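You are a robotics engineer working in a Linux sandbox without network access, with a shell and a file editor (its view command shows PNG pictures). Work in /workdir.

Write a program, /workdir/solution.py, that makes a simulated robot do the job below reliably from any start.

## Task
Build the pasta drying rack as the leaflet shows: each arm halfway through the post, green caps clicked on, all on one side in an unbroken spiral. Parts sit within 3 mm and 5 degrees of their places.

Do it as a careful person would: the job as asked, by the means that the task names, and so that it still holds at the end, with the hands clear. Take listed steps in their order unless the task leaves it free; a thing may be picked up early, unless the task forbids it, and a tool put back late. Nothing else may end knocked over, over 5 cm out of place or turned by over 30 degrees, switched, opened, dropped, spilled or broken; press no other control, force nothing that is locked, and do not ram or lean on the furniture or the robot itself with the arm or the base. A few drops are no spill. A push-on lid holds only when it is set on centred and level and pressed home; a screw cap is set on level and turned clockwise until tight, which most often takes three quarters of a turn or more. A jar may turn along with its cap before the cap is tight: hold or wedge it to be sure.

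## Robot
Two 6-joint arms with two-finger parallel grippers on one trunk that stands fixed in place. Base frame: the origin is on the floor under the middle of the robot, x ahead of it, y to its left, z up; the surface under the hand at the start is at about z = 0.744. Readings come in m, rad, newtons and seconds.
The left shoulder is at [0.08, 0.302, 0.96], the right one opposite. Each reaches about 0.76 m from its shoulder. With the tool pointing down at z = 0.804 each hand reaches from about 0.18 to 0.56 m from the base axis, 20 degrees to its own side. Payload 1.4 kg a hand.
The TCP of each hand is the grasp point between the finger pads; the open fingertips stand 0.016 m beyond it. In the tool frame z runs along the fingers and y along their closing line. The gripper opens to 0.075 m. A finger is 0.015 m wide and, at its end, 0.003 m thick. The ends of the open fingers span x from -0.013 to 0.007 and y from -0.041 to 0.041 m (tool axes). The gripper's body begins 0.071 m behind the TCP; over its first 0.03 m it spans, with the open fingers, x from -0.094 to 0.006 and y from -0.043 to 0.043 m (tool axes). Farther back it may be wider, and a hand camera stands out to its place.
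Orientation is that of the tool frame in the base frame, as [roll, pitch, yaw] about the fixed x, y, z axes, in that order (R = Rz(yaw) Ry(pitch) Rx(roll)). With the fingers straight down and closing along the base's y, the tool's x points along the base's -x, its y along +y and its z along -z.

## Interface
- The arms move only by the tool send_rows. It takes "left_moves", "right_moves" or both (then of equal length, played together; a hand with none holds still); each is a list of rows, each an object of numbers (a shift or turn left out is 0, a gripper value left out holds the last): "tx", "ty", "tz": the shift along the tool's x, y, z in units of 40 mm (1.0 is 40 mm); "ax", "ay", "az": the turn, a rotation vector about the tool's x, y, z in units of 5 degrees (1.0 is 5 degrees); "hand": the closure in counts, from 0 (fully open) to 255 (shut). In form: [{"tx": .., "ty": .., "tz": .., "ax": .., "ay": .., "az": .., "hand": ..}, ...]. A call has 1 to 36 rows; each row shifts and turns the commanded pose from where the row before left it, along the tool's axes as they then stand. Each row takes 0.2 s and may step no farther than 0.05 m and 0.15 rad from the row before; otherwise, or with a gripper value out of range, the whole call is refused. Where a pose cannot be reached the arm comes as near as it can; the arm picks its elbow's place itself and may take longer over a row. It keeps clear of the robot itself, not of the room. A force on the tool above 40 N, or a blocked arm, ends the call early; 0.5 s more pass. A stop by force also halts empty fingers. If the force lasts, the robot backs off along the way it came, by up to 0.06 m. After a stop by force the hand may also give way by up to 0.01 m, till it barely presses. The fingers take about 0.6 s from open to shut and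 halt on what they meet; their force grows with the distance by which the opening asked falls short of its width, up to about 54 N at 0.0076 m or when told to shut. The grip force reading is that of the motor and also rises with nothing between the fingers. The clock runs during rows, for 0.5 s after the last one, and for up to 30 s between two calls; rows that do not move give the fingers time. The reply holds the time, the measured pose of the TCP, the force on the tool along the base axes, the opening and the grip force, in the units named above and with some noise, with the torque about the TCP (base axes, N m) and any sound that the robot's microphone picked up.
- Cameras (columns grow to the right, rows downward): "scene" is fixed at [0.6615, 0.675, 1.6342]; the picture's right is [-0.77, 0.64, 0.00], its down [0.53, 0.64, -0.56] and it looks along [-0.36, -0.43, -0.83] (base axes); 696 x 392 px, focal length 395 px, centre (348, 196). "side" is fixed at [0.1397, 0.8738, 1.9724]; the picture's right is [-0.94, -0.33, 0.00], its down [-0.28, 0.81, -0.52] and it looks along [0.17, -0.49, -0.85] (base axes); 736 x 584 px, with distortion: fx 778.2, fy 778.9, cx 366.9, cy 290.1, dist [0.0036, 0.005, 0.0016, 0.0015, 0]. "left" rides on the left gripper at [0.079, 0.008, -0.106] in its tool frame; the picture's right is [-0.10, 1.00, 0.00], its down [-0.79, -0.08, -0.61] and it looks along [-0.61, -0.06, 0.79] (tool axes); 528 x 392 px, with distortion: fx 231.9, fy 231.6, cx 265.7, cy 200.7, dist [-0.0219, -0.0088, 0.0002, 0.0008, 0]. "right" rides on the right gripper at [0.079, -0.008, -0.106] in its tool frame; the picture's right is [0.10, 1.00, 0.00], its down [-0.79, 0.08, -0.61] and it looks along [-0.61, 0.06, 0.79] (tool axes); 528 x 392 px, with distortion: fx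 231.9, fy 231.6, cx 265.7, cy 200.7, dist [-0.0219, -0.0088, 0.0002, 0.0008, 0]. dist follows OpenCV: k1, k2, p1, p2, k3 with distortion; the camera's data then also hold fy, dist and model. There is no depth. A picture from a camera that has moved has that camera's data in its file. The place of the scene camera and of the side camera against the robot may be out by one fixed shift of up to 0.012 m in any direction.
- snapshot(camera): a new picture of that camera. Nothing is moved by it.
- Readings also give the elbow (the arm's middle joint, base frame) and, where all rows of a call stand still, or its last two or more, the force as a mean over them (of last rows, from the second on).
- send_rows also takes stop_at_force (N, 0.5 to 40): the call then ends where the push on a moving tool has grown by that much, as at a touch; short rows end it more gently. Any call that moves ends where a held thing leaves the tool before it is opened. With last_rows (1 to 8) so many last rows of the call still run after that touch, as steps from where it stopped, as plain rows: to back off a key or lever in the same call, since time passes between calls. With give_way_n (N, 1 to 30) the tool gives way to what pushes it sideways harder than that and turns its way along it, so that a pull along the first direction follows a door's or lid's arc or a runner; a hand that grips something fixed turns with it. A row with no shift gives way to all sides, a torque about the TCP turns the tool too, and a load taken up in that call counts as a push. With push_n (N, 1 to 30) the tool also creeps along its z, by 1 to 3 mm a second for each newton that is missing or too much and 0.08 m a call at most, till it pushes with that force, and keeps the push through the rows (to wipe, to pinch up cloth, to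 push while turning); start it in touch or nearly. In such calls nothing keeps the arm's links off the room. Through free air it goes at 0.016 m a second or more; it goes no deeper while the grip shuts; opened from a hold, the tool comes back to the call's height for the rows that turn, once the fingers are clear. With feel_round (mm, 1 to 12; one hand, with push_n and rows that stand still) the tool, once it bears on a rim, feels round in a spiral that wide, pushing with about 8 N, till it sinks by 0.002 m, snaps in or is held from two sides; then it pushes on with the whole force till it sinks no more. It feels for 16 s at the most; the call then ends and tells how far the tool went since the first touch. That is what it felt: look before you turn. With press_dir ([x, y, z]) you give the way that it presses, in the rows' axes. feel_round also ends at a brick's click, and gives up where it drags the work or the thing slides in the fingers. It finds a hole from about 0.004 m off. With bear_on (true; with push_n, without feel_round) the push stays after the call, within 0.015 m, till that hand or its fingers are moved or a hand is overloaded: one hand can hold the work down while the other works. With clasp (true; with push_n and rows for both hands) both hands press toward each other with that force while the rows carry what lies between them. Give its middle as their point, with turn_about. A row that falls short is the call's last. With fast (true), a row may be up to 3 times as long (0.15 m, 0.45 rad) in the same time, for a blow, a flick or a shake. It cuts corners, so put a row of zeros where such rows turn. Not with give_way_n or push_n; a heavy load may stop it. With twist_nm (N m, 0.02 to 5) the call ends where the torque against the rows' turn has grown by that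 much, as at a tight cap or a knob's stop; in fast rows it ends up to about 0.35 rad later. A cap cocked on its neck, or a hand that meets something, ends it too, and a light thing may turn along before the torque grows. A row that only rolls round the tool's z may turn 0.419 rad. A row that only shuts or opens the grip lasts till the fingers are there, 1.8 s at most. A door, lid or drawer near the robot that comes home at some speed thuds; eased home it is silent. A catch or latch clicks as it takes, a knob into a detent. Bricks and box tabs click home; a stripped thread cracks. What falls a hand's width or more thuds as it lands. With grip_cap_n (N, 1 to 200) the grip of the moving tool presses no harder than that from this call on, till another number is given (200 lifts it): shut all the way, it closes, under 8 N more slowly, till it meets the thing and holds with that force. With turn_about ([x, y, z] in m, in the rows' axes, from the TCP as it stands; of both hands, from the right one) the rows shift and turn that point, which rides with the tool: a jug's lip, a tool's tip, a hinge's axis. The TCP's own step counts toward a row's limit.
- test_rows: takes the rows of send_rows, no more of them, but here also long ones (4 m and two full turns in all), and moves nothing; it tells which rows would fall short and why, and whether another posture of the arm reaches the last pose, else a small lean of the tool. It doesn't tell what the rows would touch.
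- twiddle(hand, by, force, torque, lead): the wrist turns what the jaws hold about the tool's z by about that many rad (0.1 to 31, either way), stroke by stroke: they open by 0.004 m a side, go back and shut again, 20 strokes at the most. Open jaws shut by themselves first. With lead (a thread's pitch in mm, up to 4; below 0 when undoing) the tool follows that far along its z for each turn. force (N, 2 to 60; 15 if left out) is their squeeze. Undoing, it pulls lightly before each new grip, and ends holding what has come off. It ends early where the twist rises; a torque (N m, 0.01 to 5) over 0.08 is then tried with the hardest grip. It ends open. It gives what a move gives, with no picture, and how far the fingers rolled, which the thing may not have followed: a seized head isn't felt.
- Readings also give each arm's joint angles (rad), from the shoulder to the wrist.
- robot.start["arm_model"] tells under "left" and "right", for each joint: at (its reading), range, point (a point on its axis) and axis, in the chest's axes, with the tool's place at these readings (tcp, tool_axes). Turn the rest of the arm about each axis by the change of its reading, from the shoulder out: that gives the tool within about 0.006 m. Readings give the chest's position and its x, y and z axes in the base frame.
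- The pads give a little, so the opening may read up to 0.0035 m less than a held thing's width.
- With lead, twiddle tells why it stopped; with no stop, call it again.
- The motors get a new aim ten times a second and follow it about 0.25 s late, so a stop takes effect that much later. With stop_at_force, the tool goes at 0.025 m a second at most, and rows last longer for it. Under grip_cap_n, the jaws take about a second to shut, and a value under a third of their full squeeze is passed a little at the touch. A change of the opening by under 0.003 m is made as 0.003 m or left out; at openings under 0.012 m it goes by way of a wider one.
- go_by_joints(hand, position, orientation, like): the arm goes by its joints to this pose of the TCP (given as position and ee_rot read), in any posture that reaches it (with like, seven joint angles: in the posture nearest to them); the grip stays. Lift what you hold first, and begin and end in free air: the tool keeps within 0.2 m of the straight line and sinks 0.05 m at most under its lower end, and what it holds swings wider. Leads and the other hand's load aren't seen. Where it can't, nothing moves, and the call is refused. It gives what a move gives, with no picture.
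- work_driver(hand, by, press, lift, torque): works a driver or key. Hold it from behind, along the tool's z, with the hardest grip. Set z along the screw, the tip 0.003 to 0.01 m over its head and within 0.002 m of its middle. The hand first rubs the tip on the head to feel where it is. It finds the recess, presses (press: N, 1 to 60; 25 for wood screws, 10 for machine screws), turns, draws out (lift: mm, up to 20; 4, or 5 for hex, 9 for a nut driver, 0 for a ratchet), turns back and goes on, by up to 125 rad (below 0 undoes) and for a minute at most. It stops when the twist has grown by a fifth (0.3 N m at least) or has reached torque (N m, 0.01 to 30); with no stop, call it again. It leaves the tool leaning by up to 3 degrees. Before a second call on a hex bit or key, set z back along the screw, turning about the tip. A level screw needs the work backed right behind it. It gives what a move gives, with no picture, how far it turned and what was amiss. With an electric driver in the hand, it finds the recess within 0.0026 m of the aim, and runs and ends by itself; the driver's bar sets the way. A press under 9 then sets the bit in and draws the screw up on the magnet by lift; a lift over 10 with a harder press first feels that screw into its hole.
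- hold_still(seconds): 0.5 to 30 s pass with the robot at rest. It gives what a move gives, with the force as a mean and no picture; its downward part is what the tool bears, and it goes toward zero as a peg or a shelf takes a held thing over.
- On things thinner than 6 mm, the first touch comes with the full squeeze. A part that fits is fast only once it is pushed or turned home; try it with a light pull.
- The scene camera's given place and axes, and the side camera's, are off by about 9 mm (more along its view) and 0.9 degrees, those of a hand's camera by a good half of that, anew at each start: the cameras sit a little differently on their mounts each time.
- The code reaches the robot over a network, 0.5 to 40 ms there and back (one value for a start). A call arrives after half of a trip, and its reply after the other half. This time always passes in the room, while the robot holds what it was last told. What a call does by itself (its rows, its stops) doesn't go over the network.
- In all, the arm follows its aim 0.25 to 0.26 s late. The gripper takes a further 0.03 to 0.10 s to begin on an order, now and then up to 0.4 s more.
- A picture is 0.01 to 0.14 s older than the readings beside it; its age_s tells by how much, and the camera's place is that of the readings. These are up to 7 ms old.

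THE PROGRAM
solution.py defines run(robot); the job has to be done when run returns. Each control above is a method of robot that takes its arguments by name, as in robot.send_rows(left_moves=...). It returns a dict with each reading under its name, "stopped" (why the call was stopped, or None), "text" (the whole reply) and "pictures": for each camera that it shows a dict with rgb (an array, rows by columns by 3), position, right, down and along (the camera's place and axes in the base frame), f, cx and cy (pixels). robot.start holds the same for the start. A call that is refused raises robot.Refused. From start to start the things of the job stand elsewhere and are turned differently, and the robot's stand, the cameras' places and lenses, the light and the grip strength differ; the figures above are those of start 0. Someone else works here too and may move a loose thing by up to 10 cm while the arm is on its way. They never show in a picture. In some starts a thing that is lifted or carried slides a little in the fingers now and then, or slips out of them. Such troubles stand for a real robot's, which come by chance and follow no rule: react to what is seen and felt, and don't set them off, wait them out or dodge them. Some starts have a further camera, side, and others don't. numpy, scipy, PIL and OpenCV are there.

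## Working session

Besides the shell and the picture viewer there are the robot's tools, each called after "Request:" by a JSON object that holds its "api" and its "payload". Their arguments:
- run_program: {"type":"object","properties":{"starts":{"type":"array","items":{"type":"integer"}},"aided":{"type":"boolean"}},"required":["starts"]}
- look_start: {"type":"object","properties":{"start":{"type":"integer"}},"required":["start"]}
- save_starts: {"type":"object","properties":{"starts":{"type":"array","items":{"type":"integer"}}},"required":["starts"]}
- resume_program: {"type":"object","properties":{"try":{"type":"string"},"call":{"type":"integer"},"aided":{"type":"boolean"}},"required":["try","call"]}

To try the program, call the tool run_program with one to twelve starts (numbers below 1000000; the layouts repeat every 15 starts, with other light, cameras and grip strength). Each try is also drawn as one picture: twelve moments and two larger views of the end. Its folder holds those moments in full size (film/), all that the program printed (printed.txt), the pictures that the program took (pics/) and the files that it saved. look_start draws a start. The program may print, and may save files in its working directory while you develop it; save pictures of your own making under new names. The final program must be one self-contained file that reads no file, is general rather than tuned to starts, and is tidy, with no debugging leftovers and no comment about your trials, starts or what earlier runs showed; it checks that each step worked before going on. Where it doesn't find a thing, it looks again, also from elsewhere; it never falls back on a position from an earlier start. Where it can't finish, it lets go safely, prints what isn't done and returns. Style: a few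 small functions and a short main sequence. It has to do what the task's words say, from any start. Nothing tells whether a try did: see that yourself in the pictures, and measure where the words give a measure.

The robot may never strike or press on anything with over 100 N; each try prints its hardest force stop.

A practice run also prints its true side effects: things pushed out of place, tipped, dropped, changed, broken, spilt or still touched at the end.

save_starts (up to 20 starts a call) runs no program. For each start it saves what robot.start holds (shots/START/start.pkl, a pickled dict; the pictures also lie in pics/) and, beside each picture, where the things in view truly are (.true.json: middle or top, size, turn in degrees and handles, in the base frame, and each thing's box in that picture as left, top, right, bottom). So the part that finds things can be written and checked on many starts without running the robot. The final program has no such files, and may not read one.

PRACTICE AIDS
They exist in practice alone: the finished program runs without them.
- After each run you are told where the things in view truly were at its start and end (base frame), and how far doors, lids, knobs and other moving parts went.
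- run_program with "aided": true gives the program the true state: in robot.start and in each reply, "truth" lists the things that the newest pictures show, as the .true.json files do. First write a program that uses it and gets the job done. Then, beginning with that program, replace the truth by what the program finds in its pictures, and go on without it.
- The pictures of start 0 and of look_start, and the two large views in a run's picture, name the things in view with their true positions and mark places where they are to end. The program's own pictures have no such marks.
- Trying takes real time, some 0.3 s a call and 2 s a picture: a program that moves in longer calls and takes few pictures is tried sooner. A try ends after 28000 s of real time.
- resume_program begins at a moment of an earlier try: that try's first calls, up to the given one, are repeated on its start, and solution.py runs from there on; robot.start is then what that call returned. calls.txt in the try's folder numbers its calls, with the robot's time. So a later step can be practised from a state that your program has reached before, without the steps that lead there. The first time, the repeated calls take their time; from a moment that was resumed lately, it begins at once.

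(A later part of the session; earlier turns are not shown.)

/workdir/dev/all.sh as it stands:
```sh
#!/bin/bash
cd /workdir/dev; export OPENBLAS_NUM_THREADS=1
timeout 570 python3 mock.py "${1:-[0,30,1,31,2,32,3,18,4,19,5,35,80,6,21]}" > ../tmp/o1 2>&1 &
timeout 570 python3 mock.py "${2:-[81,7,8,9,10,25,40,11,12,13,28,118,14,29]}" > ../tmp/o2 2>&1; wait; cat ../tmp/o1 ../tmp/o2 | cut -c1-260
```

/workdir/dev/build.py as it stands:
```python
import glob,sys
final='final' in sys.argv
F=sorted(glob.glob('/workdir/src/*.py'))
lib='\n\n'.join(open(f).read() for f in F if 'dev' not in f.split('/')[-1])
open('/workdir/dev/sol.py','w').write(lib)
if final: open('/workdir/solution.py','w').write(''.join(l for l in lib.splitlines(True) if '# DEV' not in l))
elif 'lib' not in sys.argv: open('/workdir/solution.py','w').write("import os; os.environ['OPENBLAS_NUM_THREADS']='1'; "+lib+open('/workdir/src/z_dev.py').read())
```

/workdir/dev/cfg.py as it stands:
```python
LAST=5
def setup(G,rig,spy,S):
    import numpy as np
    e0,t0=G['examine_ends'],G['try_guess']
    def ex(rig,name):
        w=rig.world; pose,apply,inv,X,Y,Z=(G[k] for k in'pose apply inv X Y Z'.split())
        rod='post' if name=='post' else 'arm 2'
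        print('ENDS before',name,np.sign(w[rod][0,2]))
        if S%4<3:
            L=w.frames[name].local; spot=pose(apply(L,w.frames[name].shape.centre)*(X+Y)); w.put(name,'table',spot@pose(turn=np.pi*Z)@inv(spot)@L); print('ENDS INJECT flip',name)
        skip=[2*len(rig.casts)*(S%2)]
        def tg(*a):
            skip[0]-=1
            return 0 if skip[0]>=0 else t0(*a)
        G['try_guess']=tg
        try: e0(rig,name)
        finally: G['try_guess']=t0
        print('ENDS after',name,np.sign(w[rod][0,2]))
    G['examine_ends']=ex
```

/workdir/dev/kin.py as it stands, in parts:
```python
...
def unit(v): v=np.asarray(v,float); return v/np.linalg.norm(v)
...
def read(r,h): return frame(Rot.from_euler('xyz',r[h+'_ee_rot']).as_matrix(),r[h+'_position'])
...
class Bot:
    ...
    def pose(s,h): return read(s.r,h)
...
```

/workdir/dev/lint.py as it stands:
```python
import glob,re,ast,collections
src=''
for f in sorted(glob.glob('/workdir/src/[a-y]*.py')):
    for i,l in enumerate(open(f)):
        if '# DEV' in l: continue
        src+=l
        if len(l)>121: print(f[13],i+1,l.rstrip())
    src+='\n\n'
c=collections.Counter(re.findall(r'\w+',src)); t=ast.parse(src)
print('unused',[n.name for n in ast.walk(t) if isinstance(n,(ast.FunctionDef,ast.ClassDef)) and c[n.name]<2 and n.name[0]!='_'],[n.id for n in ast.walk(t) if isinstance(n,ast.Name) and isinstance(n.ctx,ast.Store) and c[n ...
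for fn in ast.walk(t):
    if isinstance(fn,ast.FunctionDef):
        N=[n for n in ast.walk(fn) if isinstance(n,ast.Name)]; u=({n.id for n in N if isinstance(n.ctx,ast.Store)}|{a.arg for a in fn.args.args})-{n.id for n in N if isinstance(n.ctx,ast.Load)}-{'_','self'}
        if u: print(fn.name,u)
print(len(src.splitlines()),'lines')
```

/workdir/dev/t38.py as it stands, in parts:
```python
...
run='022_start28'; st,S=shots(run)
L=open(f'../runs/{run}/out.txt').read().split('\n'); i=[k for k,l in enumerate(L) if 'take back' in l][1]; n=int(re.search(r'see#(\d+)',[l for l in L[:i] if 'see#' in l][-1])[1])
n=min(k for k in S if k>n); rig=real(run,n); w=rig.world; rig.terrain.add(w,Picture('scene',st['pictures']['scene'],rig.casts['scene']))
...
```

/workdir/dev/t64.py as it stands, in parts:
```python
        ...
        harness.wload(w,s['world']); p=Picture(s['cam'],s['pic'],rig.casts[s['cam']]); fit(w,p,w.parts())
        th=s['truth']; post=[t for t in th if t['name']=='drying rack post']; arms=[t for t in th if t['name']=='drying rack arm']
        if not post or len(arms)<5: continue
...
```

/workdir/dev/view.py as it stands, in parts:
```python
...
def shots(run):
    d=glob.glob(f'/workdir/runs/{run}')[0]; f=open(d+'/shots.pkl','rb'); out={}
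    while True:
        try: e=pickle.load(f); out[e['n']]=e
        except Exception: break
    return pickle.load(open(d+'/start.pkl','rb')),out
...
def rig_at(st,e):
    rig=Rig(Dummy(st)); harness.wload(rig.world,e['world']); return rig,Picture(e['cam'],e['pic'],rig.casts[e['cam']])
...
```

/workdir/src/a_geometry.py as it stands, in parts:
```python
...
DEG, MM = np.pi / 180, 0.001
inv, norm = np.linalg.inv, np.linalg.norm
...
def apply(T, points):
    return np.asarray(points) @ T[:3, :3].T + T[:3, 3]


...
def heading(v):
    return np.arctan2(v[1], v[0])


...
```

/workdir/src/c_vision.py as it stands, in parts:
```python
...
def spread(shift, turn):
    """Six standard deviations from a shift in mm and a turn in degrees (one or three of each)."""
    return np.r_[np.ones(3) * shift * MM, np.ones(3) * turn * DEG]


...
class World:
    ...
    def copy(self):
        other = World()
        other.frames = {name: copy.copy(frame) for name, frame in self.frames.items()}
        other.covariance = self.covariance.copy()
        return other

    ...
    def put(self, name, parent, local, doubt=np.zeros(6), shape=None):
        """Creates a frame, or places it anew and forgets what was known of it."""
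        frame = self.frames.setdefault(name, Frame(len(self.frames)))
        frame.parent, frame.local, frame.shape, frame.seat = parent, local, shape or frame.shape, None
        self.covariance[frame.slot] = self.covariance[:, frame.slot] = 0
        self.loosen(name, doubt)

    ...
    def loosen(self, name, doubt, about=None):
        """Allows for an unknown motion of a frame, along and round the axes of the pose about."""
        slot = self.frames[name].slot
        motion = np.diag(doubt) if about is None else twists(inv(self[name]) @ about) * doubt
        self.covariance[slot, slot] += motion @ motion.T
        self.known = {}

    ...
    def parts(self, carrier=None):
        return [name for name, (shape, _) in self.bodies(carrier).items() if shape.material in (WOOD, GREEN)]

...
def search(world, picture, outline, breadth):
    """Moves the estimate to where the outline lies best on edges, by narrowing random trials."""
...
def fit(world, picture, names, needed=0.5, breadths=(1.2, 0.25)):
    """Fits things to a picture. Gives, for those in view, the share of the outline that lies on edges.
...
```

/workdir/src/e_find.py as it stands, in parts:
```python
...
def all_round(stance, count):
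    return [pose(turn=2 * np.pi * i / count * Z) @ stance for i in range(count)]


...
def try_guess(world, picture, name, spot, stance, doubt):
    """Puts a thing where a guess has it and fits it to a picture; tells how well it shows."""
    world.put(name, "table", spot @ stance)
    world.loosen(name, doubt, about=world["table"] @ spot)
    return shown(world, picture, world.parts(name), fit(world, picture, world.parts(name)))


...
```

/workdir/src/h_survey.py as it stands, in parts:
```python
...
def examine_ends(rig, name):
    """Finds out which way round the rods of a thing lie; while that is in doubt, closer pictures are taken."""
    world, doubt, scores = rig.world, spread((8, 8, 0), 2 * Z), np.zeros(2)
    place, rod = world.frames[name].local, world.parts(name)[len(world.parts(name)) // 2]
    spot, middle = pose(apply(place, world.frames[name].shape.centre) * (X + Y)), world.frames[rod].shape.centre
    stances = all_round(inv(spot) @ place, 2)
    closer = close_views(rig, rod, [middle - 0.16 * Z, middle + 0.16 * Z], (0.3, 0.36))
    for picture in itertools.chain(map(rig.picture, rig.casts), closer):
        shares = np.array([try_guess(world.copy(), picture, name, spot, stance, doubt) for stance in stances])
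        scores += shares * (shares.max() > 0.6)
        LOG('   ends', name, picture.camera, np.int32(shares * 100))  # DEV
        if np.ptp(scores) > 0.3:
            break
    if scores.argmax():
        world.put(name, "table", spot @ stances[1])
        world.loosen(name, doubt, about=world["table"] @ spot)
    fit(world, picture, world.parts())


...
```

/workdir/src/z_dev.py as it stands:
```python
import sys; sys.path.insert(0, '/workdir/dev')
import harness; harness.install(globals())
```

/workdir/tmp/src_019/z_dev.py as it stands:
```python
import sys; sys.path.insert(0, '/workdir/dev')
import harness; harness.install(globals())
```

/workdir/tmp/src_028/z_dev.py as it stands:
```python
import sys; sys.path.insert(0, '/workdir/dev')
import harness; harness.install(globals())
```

```bash
cd /workdir && cat dev/t26.py | head -20; sed -n 47,58p dev/harness.py; grep -n "ENDS before arm" -A22 runs/053_start105000/out.txt | cut -c1-160; grep -n "^def fit" -A48 src/c_vision.py; grep -n "^def slid_to_fit" -A22 src/*.py; cat tmp/o3 | cut -c1-200
```

```text
from t17 import *
from view import shots,rig_at
import collections,glob
def real(run,n):
    st,S=shots(run); rig,p=rig_at(st,S[n]); ck=pickle.load(open(sorted(glob.glob(f'../runs/{run}/ck_*step2.pkl'))[0],'rb')); rig.terrain.__dict__.update(ck['terrain']); rig.spot=ck['rig']['spot']
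    from t19 import calls
    r=[e for k,e in calls(run).items() if k<=n][-1]['r']; rig.robot=Fake(dict(st,**r))
    for h,l in rig.limbs.items(): l.q=l.wanted=joints(FOOT[h],tool_reading(r,h)); l.width=rig.robot.w[h]=r[h+'_grip_width']
    rig.reply=r; return rig
def log(*a):
    if 'NO VIEW' in str(a):
        L=sys._getframe(1).f_locals; c=collections.defaultdict(list)
        for _,T in L['views']:
            o=L['others']; o.put(L['hand'],None,T); cam=o[L['hand']+' camera']; x,y,z=apply(inv(cam),L['points']).T
            hid=[n for n,(s,B) in o.bodies().items() if any(q.hides(*(lambda l:(l[0],l[1:]))(apply(inv(B),np.vstack([cam[:3,3],L['points']])))).any() for q in s.solids)]
            r=L['target']-cam[:3,3]; y=why(L['space'],T,1); c[(hid[0] if hid else '',(y[0],y[2]) if y[1]<12 else 'ok')].append((round(heading(r)/DEG),round(-np.arcsin(unit(r)[2])/DEG),round(norm(r)*100),y[1]))
        print(L['target'])
        for k,v in c.items(): print(k,len(v),v[:8])
        sys.exit()
    else: print(*a)
    G['CHECKPOINT']=checkpoint; pic0=Rig.picture; fit0=G['fit']; depth=[0]
    def picture(self,camera):
        p=pic0(self,camera); a,b=wstate(self.world); pickle.dump(dict(n=spy.n,cam=camera,pic=spy.pic,world=(a,b.astype(np.float32)),truth=spy.truth),shots); shots.flush(); return p
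    def fit(w,p,names,*a,**k):
        depth[0]+=1
        try: sh=fit0(w,p,names,*a,**k)
        finally: depth[0]-=1
        if w is rig.world and not depth[0]:
            key=[n for n in sh if w.frames[n].parent in HANDS or n in('base','post')]; sh0=sh; sh={n:v for n,v in sh.items() if n in key or v<.5 or w.rides_on(n,'base')}
            print(f'   see#{spy.n}',p.camera[:5],' '.join(f'{short(n)}:{v*100:.0f}' for n,v in sh.items()),'|',errors(w,spy.truth,key)); sh=sh0
        return sh
    Rig.picture=picture; G['fit']=fit
82:ENDS before arm rest -1.0
83-ENDS INJECT flip arm rest
84-   ends arm rest scene camera [34 22]
85-   ends arm rest right camera [3 7]
86-   ends arm rest left camera [0 0]
87-   ends arm rest side camera [99 84]
88-    #36 t49 send r n18 [ 446.8 -240.4  930.8] F [5.1, 0.3, 0.6] w 0.0749
89-   ends arm rest right camera [93 68]
90-   see#38 right b:97 p:83 | b[4,1,-1]y-17t0 p[4,3,-1]y-95t90
91-ENDS after arm rest 1.0
92-    #39 t55 send r n19 [ 272.6 -377.6 1061.5] F [2.8, -0.4, 2.1] w 0.0749
93-spot [455. 130.] 12 225
94-STEP 1 gather_caps [] call 39 t 55 real 85
95-  best move cap 5 (15, 0)
96-    #40 t56 send l n2 [ 474.1  371.7 1075.7] F [-1.5, -0.2, -1.7] w 0.0441
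97-    #41 t59 send l n10 [552.6 254.7 804.2] F [0.1, 0.5, -0.4] w 0.0441
98-   see#43 left  b:100 p:83 | b[4,1,0]y-17t0 p[4,3,0]y-95t90
99-    #44 t62 send l n5 [558.2 251.6 781.7] F [-2.1, -0.5, 0.8] w 0.0441
100-   see#46 left  b:100 p:56 | b[4,1,0]y-17t0 p[4,3,0]y-95t90
101-    #47 t65 send l n5 [567.1 252.4 759.4] F [-2.4, 0.2, 1.8] w 0.0441
102-   settle left [-0.1 -0.8 -2.1]
103-    #48 t66 send l n1 [567.2 252.8 759.1] F [-5.6, 0.2, 1.8] w 0.0441
104-   settle left [-0.  -0.6 -1.8]
362:def fit(world, picture, names, needed=0.5, breadths=(1.2, 0.25)):
363-    """Fits things to a picture. Gives, for those in view, the share of the outline that lies on edges.
364-
365-    Only things that reach the needed share change the estimate."""
366-    trial = world.copy()
367-    for breadth in (*breadths, None, None):
368-        outline = Outline(trial, picture, names)
369-        if len(outline.pixels) < 6:
370-            return {}
371-        if breadth:
372-            search(trial, picture, outline, breadth)
373-        else:
374-            covariance, miss = refine(trial, picture, outline)
375-    hits, points = np.abs(miss) < 1.2, {name: outline.owners == i for i, name in enumerate(names)}
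376-    weights = np.where(outline.faint & ~hits, 0.25, 1)
377-    shares = {name: np.average(hits[own], weights=weights[own]) for name, own in points.items() if own.sum() >= 6}
378-    good = [name for name in shares if shares[name] >= needed]
379-    TRACE(trial, picture, names, outline, miss, shares)  # DEV
380-    if len(good) == len(shares) > 0:
381-        world.commit(trial.error, covariance)
382-    elif sum(points[name].sum() for name in good) > 0.35 * len(miss):
383-        shares.update(fit(world, picture, good, needed, breadths))
384-    else:
385-        shares = {name: min(share, 0.9 * needed) for name, share in shares.items()}
386-    return shares
387-
388-
389:def fit_nearby(world, picture, name):
390-    """Seeks a thing near its expected place: alone, and together with all that it is joined to."""
391-    joined = sorted({part for carrier in world.carriers(name) for part in world.parts(carrier)})
392-    for amount, sought in itertools.product((3, 9), (joined, [name])):
393-        trial = world.copy()
394-        trial.unsettle([name], amount)
395-        if fit(trial, picture, sought, needed=0.6).get(name, 0) >= 0.6:
396-            world.become(trial)
397-            return True
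398-    return False
399-
400-
401-def slid_to_fit(world, picture, name, amount):
402-    """How well a rod fits a picture if it may slide lengthwise by about so many mm, and the world in which it has."""
403-    trial = world.copy()
404-    trial.loosen(name, spread(amount * Z, 0))
405-    return min(fit(trial, picture, trial.parts(name)).values(), default=0), trial
406-def TRACE(*args): pass  # DEV
src/c_vision.py:401:def slid_to_fit(world, picture, name, amount):
src/c_vision.py-402-    """How well a rod fits a picture if it may slide lengthwise by about so many mm, and the world in which it has."""
src/c_vision.py-403-    trial = world.copy()
src/c_vision.py-404-    trial.loosen(name, spread(amount * Z, 0))
src/c_vision.py-405-    return min(fit(trial, picture, trial.parts(name)).values(), default=0), trial
src/c_vision.py-406-def TRACE(*args): pass  # DEV
```

```bash
cd /workdir/dev && sed -n 1,25p view.py; cat > t120.py <<'E'
from t17 import *
from view import shots,rig_at
import harness,re
sol.LOG=lambda *a:0; sol.TRACE=lambda *a:0
def err(w,th):
    c=apply(w['arm 2'],w.frames['arm 2'].shape.centre); T=[t for t in th if t['name']=='drying rack arm']
    if not T: return None
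    t=min(T,key=lambda t:norm(np.cross(c-t['centre'],w['arm 2'][:3,2]))); return round((c-t['centre'])@w['arm 2'][:3,2]/MM)
for run in sys.argv[1:]:
    st,S=shots(run); txt=open(f'../runs/{run}/out.txt').read(); end=int(re.search(r'STEP 1 \S+ \S+ call (\d+)',txt)[1])
    th=st['truth']
    for n in [n for n in S if n<=end][-5:]:
        rig,p=rig_at(st,S[n]); w=rig.world; name='arm rest'
        if w['arm 2'][0,2]<0:
            L=w.frames[name].local; spot=pose(apply(L,w.frames[name].shape.centre)*(X+Y)); w.put(name,'table',spot@pose(turn=np.pi*Z)@inv(spot)@L)
        e0=err(w,th); out=[]
        for off in (-40,0,40):
          for along in (8,25):
            t=w.copy(); ax=unit(t['arm 2'][:3,2]*(X+Y)); L=pose((off-e0)*MM*ax)@t.frames[name].local
            spot=pose(apply(L,t.frames[name].shape.centre)*(X+Y),heading(ax)*Z)
            s=try_guess(t,p,name,spot,inv(spot)@L,spread((along,8,0),2*Z)); out.append(f'{off}/{along}: {s:.2f} e{err(t,th)}')
        print(run,n,p.camera[:5],'e0',e0,' | '.join(out),flush=True)
E
python3 t120.py 053_start105000 053_start109513 053_start61 053_start1101; cat ../tmp/o3 | cut -c1-200
```

```text
"""python3 view.py RUN "[call numbers]" cols scale [fit|raw|pre] [crop]: overlays of the program's pictures -> tmp/a.png"""
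from cal import *
import cal,harness,glob
def shots(run):
    d=glob.glob(f'/workdir/runs/{run}')[0]; f=open(d+'/shots.pkl','rb'); out={}
    while True:
        try: e=pickle.load(f); out[e['n']]=e
        except Exception: break
    return pickle.load(open(d+'/start.pkl','rb')),out
class Dummy:
    def __init__(s,st): s.start=st
def rig_at(st,e):
    rig=Rig(Dummy(st)); harness.wload(rig.world,e['world']); return rig,Picture(e['cam'],e['pic'],rig.casts[e['cam']])
if __name__=='__main__':
    ims=[]; mode=sys.argv[5] if len(sys.argv)>5 else 'fit'; sc=float(sys.argv[4]); crop=eval(sys.argv[6]) if len(sys.argv)>6 else None
    for run,idx in zip(sys.argv[1].split(','),sys.argv[2].split(';')):
      st,S=shots(run)
      for n in eval(idx):
        rig,p=rig_at(st,S[n]); w=rig.world
        if mode=='pre': dots(p,Outline(w,p,w.parts()).pixels,(0,255,255))
        if mode=='fit': fit(w,p,[k for k in w.parts()],0.0)
        im=canvas(p)
        if crop: im=im[crop[1]*3:crop[3]*3,crop[0]*3:crop[2]*3]
        im=cv2.resize(im,None,fx=sc/3,fy=sc/3,interpolation=cv2.INTER_AREA); cv2.putText(im,f'{run[-8:]} #{n} {S[n]["cam"]}',(3,14),0,.5,(0,255,255),1); ims.append(im)
    sheet(ims,int(sys.argv[3]))
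053_start105000 32 scene e0 39 -40/8: 0.28 e-9 | -40/25: 0.34 e11 | 0/8: 0.34 e10 | 0/25: 0.36 e12 | 40/8: 0.34 e22 | 40/25: 0.35 e14
053_start105000 33 right e0 39 -40/8: 0.00 e-40 | -40/25: 0.00 e-40 | 0/8: 0.04 e6 | 0/25: 0.03 e7 | 40/8: 0.04 e14 | 40/25: 0.03 e8
053_start105000 34 left  e0 39 -40/8: 0.00 e-40 | -40/25: 0.00 e-40 | 0/8: 0.00 e0 | 0/25: 0.00 e0 | 40/8: 0.00 e40 | 40/25: 0.00 e40
053_start105000 35 side  e0 39 -40/8: 0.86 e-17 | -40/25: 0.99 e8 | 0/8: 1.00 e8 | 0/25: 1.00 e9 | 40/8: 0.99 e15 | 40/25: 1.00 e10
053_start105000 38 right e0 39 -40/8: 0.94 e-4 | -40/25: 0.94 e2 | 0/8: 0.93 e3 | 0/25: 0.94 e3 | 40/8: 0.93 e10 | 40/25: 0.93 e4
053_start109513 37 scene e0 3 -40/8: 1.06 e-4 | -40/25: 1.05 e2 | 0/8: 1.05 e2 | 0/25: 1.05 e2 | 40/8: 1.05 e7 | 40/25: 1.05 e3
053_start109513 38 right e0 3 -40/8: 0.28 e-3 | -40/25: 0.28 e2 | 0/8: 0.28 e2 | 0/25: 0.28 e2 | 40/8: 0.24 e40 | 40/25: 0.28 e3
053_start109513 39 left  e0 3 -40/8: 0.00 e-40 | -40/25: 0.00 e-40 | 0/8: 0.00 e0 | 0/25: 0.00 e0 | 40/8: 0.00 e40 | 40/25: 0.00 e40
053_start109513 40 side  e0 3 -40/8: 0.50 e-5 | -40/25: 0.50 e2 | 0/8: 0.50 e3 | 0/25: 0.50 e3 | 40/8: 0.49 e9 | 40/25: 0.50 e4
053_start109513 43 right e0 3 -40/8: 0.74 e-5 | -40/25: 0.74 e0 | 0/8: 0.74 e0 | 0/25: 0.74 e0 | 40/8: 0.74 e6 | 40/25: 0.74 e1
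053_start61 37 right e0 2 -40/8: 0.75 e-6 | -40/25: 0.76 e0 | 0/8: 0.76 e0 | 0/25: 0.76 e0 | 40/8: 0.74 e37 | 40/25: 0.75 e15
053_start61 38 left  e0 2 -40/8: 0.96 e-4 | -40/25: 0.97 e2 | 0/8: 0.98 e2 | 0/25: 0.96 e3 | 40/8: 0.98 e10 | 40/25: 0.97 e4
053_start61 39 side  e0 2 -40/8: 0.71 e-7 | -40/25: 0.71 e-1 | 0/8: 0.71 e0 | 0/25: 0.71 e0 | 40/8: 0.70 e8 | 40/25: 0.71 e1
053_start61 42 right e0 2 -40/8: 0.81 e-8 | -40/25: 0.81 e-3 | 0/8: 0.81 e-2 | 0/25: 0.81 e-3 | 40/8: 0.81 e3 | 40/25: 0.81 e-2
053_start61 45 right e0 2 -40/8: 0.86 e-7 | -40/25: 0.86 e-2 | 0/8: 0.86 e-2 | 0/25: 0.85 e-2 | 40/8: 0.86 e4 | 40/25: 0.86 e-1
053_start1101 36 right e0 -1 -40/8: 0.27 e-7 | -40/25: 0.27 e-2 | 0/8: 0.27 e-1 | 0/25: 0.26 e-1 | 40/8: 0.22 e40 | 40/25: 0.27 e0
053_start1101 37 left  e0 -1 -40/8: 0.56 e-38 | -40/25: 0.66 e0 | 0/8: 0.65 e1 | 0/25: 0.65 e1 | 40/8: 0.65 e8 | 40/25: 0.66 e2
053_start1101 38 side  e0 -1 -40/8: 0.58 e-6 | -40/25: 0.59 e0 | 0/8: 0.59 e1 | 0/25: 0.59 e1 | 40/8: 0.58 e8 | 40/25: 0.59 e2
053_start1101 41 right e0 -1 -40/8: 0.72 e-10 | -40/25: 0.72 e-5 | 0/8: 0.72 e-3 | 0/25: 0.72 e-4 | 40/8: 0.69 e3 | 40/25: 0.72 e-3
053_start1101 44 right e0 -1 -40/8: 0.90 e-9 | -40/25: 0.89 e-3 | 0/8: 0.90 e-2 | 0/25: 0.89 e-2 | 40/8: 0.89 e5 | 40/25: 0.90 e-2
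```

```bash
cd /workdir && dev/e <<'E'
sub('h','''    spot, middle = pose(apply(place, world.frames[name].shape.centre) * (X + Y)), world.frames[rod].shape.centre
    stances = all_round(inv(spot) @ place, 2)
''','''    spot = pose(apply(place, world.frames[name].shape.centre) * (X + Y), heading(world[rod][:3, 2]) * Z)
    stances, middle = all_round(inv(spot) @ place, 2), world.frames[rod].shape.centre
''')
sub('h','''        world.loosen(name, doubt, about=world["table"] @ spot)
    fit(world, picture, world.parts())''','''        world.loosen(name, spread((25, 8, 0), 2 * Z), about=world["table"] @ spot)
    fit(world, picture, world.parts())''')
E
: > dev/cfg.py; python3 dev/build.py; python3 dev/lint.py; sleep 200; cat tmp/o3 tmp/o1 tmp/o2 | cut -c1-200
```

```text
unused ['run'] []
2766 lines
19 OK t 950 n 448 cpu 82 [450  75   4 230] [(0, 108)] [-61, 40, -130, -93, -9, -9, 40] rake 0 over [] moved 4 low []
5 OK t 979 n 444 cpu 60 [520  10  44 256] [(0, 120)] [-73, 40, -130, -84, 40] rake 1 over [16, 16, 12, 12] moved 3 low []
35 OK t 872 n 405 cpu 53 [505  40  39 285] [(0, 120)] [-73, 40, -130, -83, 40] rake 0 over [] moved 2 low []
flipped 80 OK t 1005 n 453 cpu 61 [515  -9  19 200] [(0, 120)] [-73, 40, -130, -83, 40] rake 3 over [16, 16, 12, 12] moved 3 low []
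28 OK t 1249 n 568 cpu 133 [470  40  21 214] [(0, 113)] [-66, 40, -130, -83, 40] rake 3 over [15, 15, 16, 16, 12, 12, 12, 12, 16, 16, 12, 12, 16, 16, 12, 12, 14, 14, 12, 12, 16, 16, 12, 12] moved 5 lo
118 OK t 874 n 406 cpu 56 [455 -19  15 232] [(0, 69)] [-22, 40, -130, -83, 40] rake 0 over [] moved 2 low []
14 OK t 903 n 415 cpu 51 [520  10  21 227] [(0, 101)] [-54, 40, -130, -83, 40] rake 0 over [] moved 3 low []
```

```bash
cd /workdir && echo "LAST=5" > dev/cfg.py; python3 dev/build.py
```

```text
(no output)
```

Request:
{"api": "run_program", "payload": {"starts": [105000], "aided": true}}

```text
start 105000: the program ran to its end; ended at 239 s after 178 calls; force stops 0; side effects: none; picture: runs/054_start105000/film.png
truly, at the start (base frame, m): drying rack base middle [0.411, 0.176, 0.761], turned -17.0 degrees; drying rack post middle [0.414, 0.342, 0.776], turned -95.0 degrees; drying rack arm middle [0.377, -0.06, 0.763], turned -76.0 degrees; drying rack arm middle [0.388, -0.104, 0.763], turned -76.0 degrees; drying rack arm middle [0.398, -0.147, 0.763], turned -76.0 degrees; drying rack arm middle [0.409, -0.192, 0.763], turned -76.0 degrees; drying rack arm middle [0.419, -0.235, 0.763], turned -76.0 degrees; drying rack arm middle [0.43, -0.278, 0.763], turned -76.0 degrees; arm end cap middle [0.418, 0.414, 0.754], turned -100.0 degrees; arm end cap middle [0.322, 0.543, 0.754], turned -92.0 degrees; arm end cap middle [0.532, 0.529, 0.754], turned 78.0 degrees; arm end cap middle [0.436, 0.46, 0.754], turned -40.0 degrees; arm end cap middle [0.492, 0.413, 0.754], turned -110.0 degrees; arm end cap middle [0.568, 0.252, 0.754], turned 35.0 degrees; dowel rest middle [0.407, -0.168, 0.753], turned -76.0 degrees; post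 rest middle [0.424, 0.341, 0.76], turned -95.0 degrees
truly, at the end (base frame, m): drying rack base middle [0.434, 0.122, 0.761], turned -3.0 degrees; drying rack post middle [0.434, 0.122, 0.9], turned -93.0 degrees; drying rack arm middle [0.435, 0.117, 0.901], turned 2.0 degrees; drying rack arm middle [0.388, -0.105, 0.763], turned -76.0 degrees; drying rack arm middle [0.398, -0.148, 0.763], turned -76.0 degrees; drying rack arm middle [0.409, -0.192, 0.763], turned -76.0 degrees; drying rack arm middle [0.419, -0.235, 0.763], turned -76.0 degrees; drying rack arm middle [0.43, -0.279, 0.763], turned -76.0 degrees; arm end cap middle [0.418, 0.414, 0.754], turned -100.0 degrees; arm end cap middle [0.322, 0.543, 0.754], turned -92.0 degrees; arm end cap middle [0.532, 0.529, 0.754], turned 78.0 degrees; arm end cap middle [0.436, 0.46, 0.754], turned -40.0 degrees; arm end cap middle [0.492, 0.413, 0.754], turned -110.0 degrees; arm end cap middle [0.551, 0.395, 0.754], turned 54.0 degrees; dowel rest middle [0.407, -0.169, 0.753], turned -76.0 degrees; post rest middle [0.424, 0.341, 0.76], turned -95.0 degrees
END
```

```bash
cd /workdir && grep "   ends\|SETBACK\|slid\|a0\[\|thread " runs/054_start105000/out.txt | cut -c1-140 | head -40; cat tmp/o3 | cut -c1-160
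```

```text
   ends post scene camera [98 76]
   ends post right camera [0 0]
   ends post left camera [16 19]
   ends post side camera [104  75]
   ends arm rest scene camera [21 35]
   ends arm rest right camera [11  4]
   ends arm rest left camera [0 0]
   ends arm rest side camera [ 84 100]
   ends arm rest right camera [56 79]
STEP 3 slide_rack [] call 103 t 138 real 175
slide [ 22.1 -53.    0. ]
slide [12.8 -3.   0. ]
slide [-1.  -0.4  0. ]
  best thread arm 0 (22, 4)
   see#140 right b:94 a0:92 | b[7,4,1]y-3t0 a0[7,2,1]
   see#143 left  p:93 a0:83 | p[5,3,2]y-93t0 a0[6,2,1]
   see#147 left  b:100 p:88 a0:92 | b[6,3,1]y-3t0 p[6,2,2]y-93t0 a0[7,2,1]
   see#151 left  b:100 p:88 a0:95 | b[6,3,1]y-3t0 p[6,2,2]y-93t0 a0[6,2,2]
   see#157 left  b:98 p:91 a0:97 a2:42 | b[6,3,1]y-3t0 p[6,3,2]y-94t0 a0[7,2,1]
   see#160 left  b:98 p:91 a0:91 | b[6,3,1]y-3t0 p[6,3,2]y-93t0 a0[7,2,1]
   see#164 left  b:96 p:89 a0:90 | b[6,3,1]y-3t0 p[6,3,2]y-93t0 a0[7,2,0]
  thread -93 [ -0.3  -1.9 -93.7  -1.1   0.1  -0.2]
   see#167 left  b:73 p:88 a0:97 | b[6,3,1]y-3t0 p[6,3,2]y-93t0 a0[7,3,1]
  thread -63 [ -0.3  -1.5 -62.8  -1.3   0.   -0.2]
   see#170 left  b:96 p:85 a0:94 | b[6,3,1]y-3t0 p[6,3,2]y-93t0 a0[6,3,1]
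  thread -32 [ -0.1  -0.8 -31.7  -1.    0.4  -0.1]
   see#173 left  b:100 p:85 a0:93 | b[6,3,1]y-3t0 p[6,3,2]y-93t0 a0[6,2,1]
  thread -1 [ 0.4 -0.1 -0.9 -1.   0.5 -0.2]
19 OK t 950 n 448 cpu 82 [450  75   4 230] [(0, 108)] [-61, 40, -130, -93, -9, -9, 40] rake 0 over [] moved 4 low []
5 OK t 979 n 444 cpu 60 [520  10  44 256] [(0, 120)] [-73, 40, -130, -84, 40] rake 1 over [16, 16, 12, 12] moved 3 low []
35 OK t 872 n 405 cpu 53 [505  40  39 285] [(0, 120)] [-73, 40, -130, -83, 40] rake 0 over [] moved 2 low []
flipped 80 OK t 1005 n 453 cpu 61 [515  -9  19 200] [(0, 120)] [-73, 40, -130, -83, 40] rake 3 over [16, 16, 12, 12] moved 3 low []
6 OK t 915 n 424 cpu 61 [475  50  34 240] [(0, 113)] [-66, 40, -130, -84, -9, -9, 40] rake 0 over [] moved 2 low []
21 OK t 889 n 418 cpu 65 [520  15  14 210] [(0, 113)] [-66, 40, -130, -83, 40] rake 0 over [] moved 3 low [('move cap 0', 4)]
052_start109513 step 13 no way to hold arm 0 for threading @mount_arm>regrip_arm t 839 n 379 cpu 82 [450 185  12 180] [(0, 69)] [-22, 41, -130, -55] rake 0 over
28 OK t 1249 n 568 cpu 133 [470  40  21 214] [(0, 113)] [-66, 40, -130, -83, 40] rake 3 over [15, 15, 16, 16, 12, 12, 12, 12, 16, 16, 12, 12, 16, 16, 12, 12, 14
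118 OK t 874 n 406 cpu 56 [455 -19  15 232] [(0, 69)] [-22, 40, -130, -83, 40] rake 0 over [] moved 2 low []
14 OK t 903 n 415 cpu 51 [520  10  21 227] [(0, 101)] [-54, 40, -130, -83, 40] rake 0 over [] moved 3 low []
29 OK t 911 n 420 cpu 58 [505  10  14 265] [(0, 101)] [-54, 40, -130, -84, 40] rake 0 over [] moved 4 low []
052_start105000 OK t 872 n 411 cpu 83 [455 130  12 225] [(0, 88)] [-41, 40, -130, -46, 40] rake 0 over [16, 16, 12, 12] moved 1 low [('take an arm', 5), ('threa
052_start114015 OK t 848 n 391 cpu 70 [440  10  14 220] [(0, 88)] [-41, 41, -130, -84, 40] rake 0 over [] moved 1 low []
```

```bash
cd /workdir && : > dev/cfg.py && python3 dev/build.py && dev/all.sh "['053_start109513','053_start1101']" "['053_start64513','054_start105000']" | cut -c1-250; python3 dev/lint.py; python3 dev/build.py final; cp solution.py tmp/final_055.py; grep -n "DEV\|LOG\|TRACE\|CHECKPOINT\|open(\|pickle\|truth\|MOCK" solution.py; python3 -c "import ast;ast.parse(open('solution.py').read())"; diff tmp/final_045.py solution.py; wc -l solution.py
```

```text
053_start109513 OK t 844 n 403 cpu 56 [450 185  12 182] [(0, 69)] [-22, 41, -130, -55, 40] rake 0 over [] moved 2 low []
053_start1101 OK t 913 n 423 cpu 60 [475  50  33 245] [(0, 113)] [-66, 40, -130, -83, -9, -9, 40] rake 0 over [] moved 2 low []
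053_start64513 OK t 822 n 392 cpu 53 [460 185  12 194] [(0, 69)] [-22, 41, -130, -55, 40] rake 0 over [] moved 1 low []
054_start105000 OK t 912 n 430 cpu 77 [440 125  13 215] [(0, 88)] [-41, 40, -130, -46, -9, -9, 40] rake 0 over [16, 16, 12, 12] moved 1 low []
unused ['run'] []
2766 lines
1012a1013,1015
>         workplace = footprint(body for name, body in world.bodies("table").items() if name not in ARMS)
>         standing_apart = unknown & (self.inland > 0.05) & ~grown(workplace | (height > 0.18), 0.14)
>         height = np.maximum(height, 0.12 * standing_apart)
1525a1529,1546
> def examine_ends(rig, name):
>     """Finds out which way round the rods of a thing lie; while that is in doubt, closer pictures are taken."""
>     world, doubt, scores = rig.world, spread((8, 8, 0), 2 * Z), np.zeros(2)
>     place, rod = world.frames[name].local, world.parts(name)[len(world.parts(name)) // 2]
>     spot = pose(apply(place, world.frames[name].shape.centre) * (X + Y), heading(world[rod][:3, 2]) * Z)
>     stances, middle = all_round(inv(spot) @ place, 2), world.frames[rod].shape.centre
>     closer = close_views(rig, rod, [middle - 0.16 * Z, middle + 0.16 * Z], (0.3, 0.36))
>     for picture in itertools.chain(map(rig.picture, rig.casts), closer):
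>         shares = np.array([try_guess(world.copy(), picture, name, spot, stance, doubt) for stance in stances])
>         scores += shares * (shares.max() > 0.6)
>         if np.ptp(scores) > 0.3:
>             break
>     if scores.argmax():
>         world.put(name, "table", spot @ stances[1])
>         world.loosen(name, spread((25, 8, 0), 2 * Z), about=world["table"] @ spot)
>     fit(world, picture, world.parts())
> 
> 
1638c1659,1661
<     rig.settle(hand, world[name] @ grasp, world[name] @ grasp, (2, 1, 1.5))
---
>     if rig.settle(hand, world[name] @ grasp, world[name] @ grasp, (2, 1, 1.5)) > 5.5:
>         rig.doubtful.add(name)
>         raise Setback(f"something keeps the {hand} fingers from {name}")
2586a2610,2611
>     examine_ends(rig, "post")
>     examine_ends(rig, "arm rest")
2764 solution.py
```

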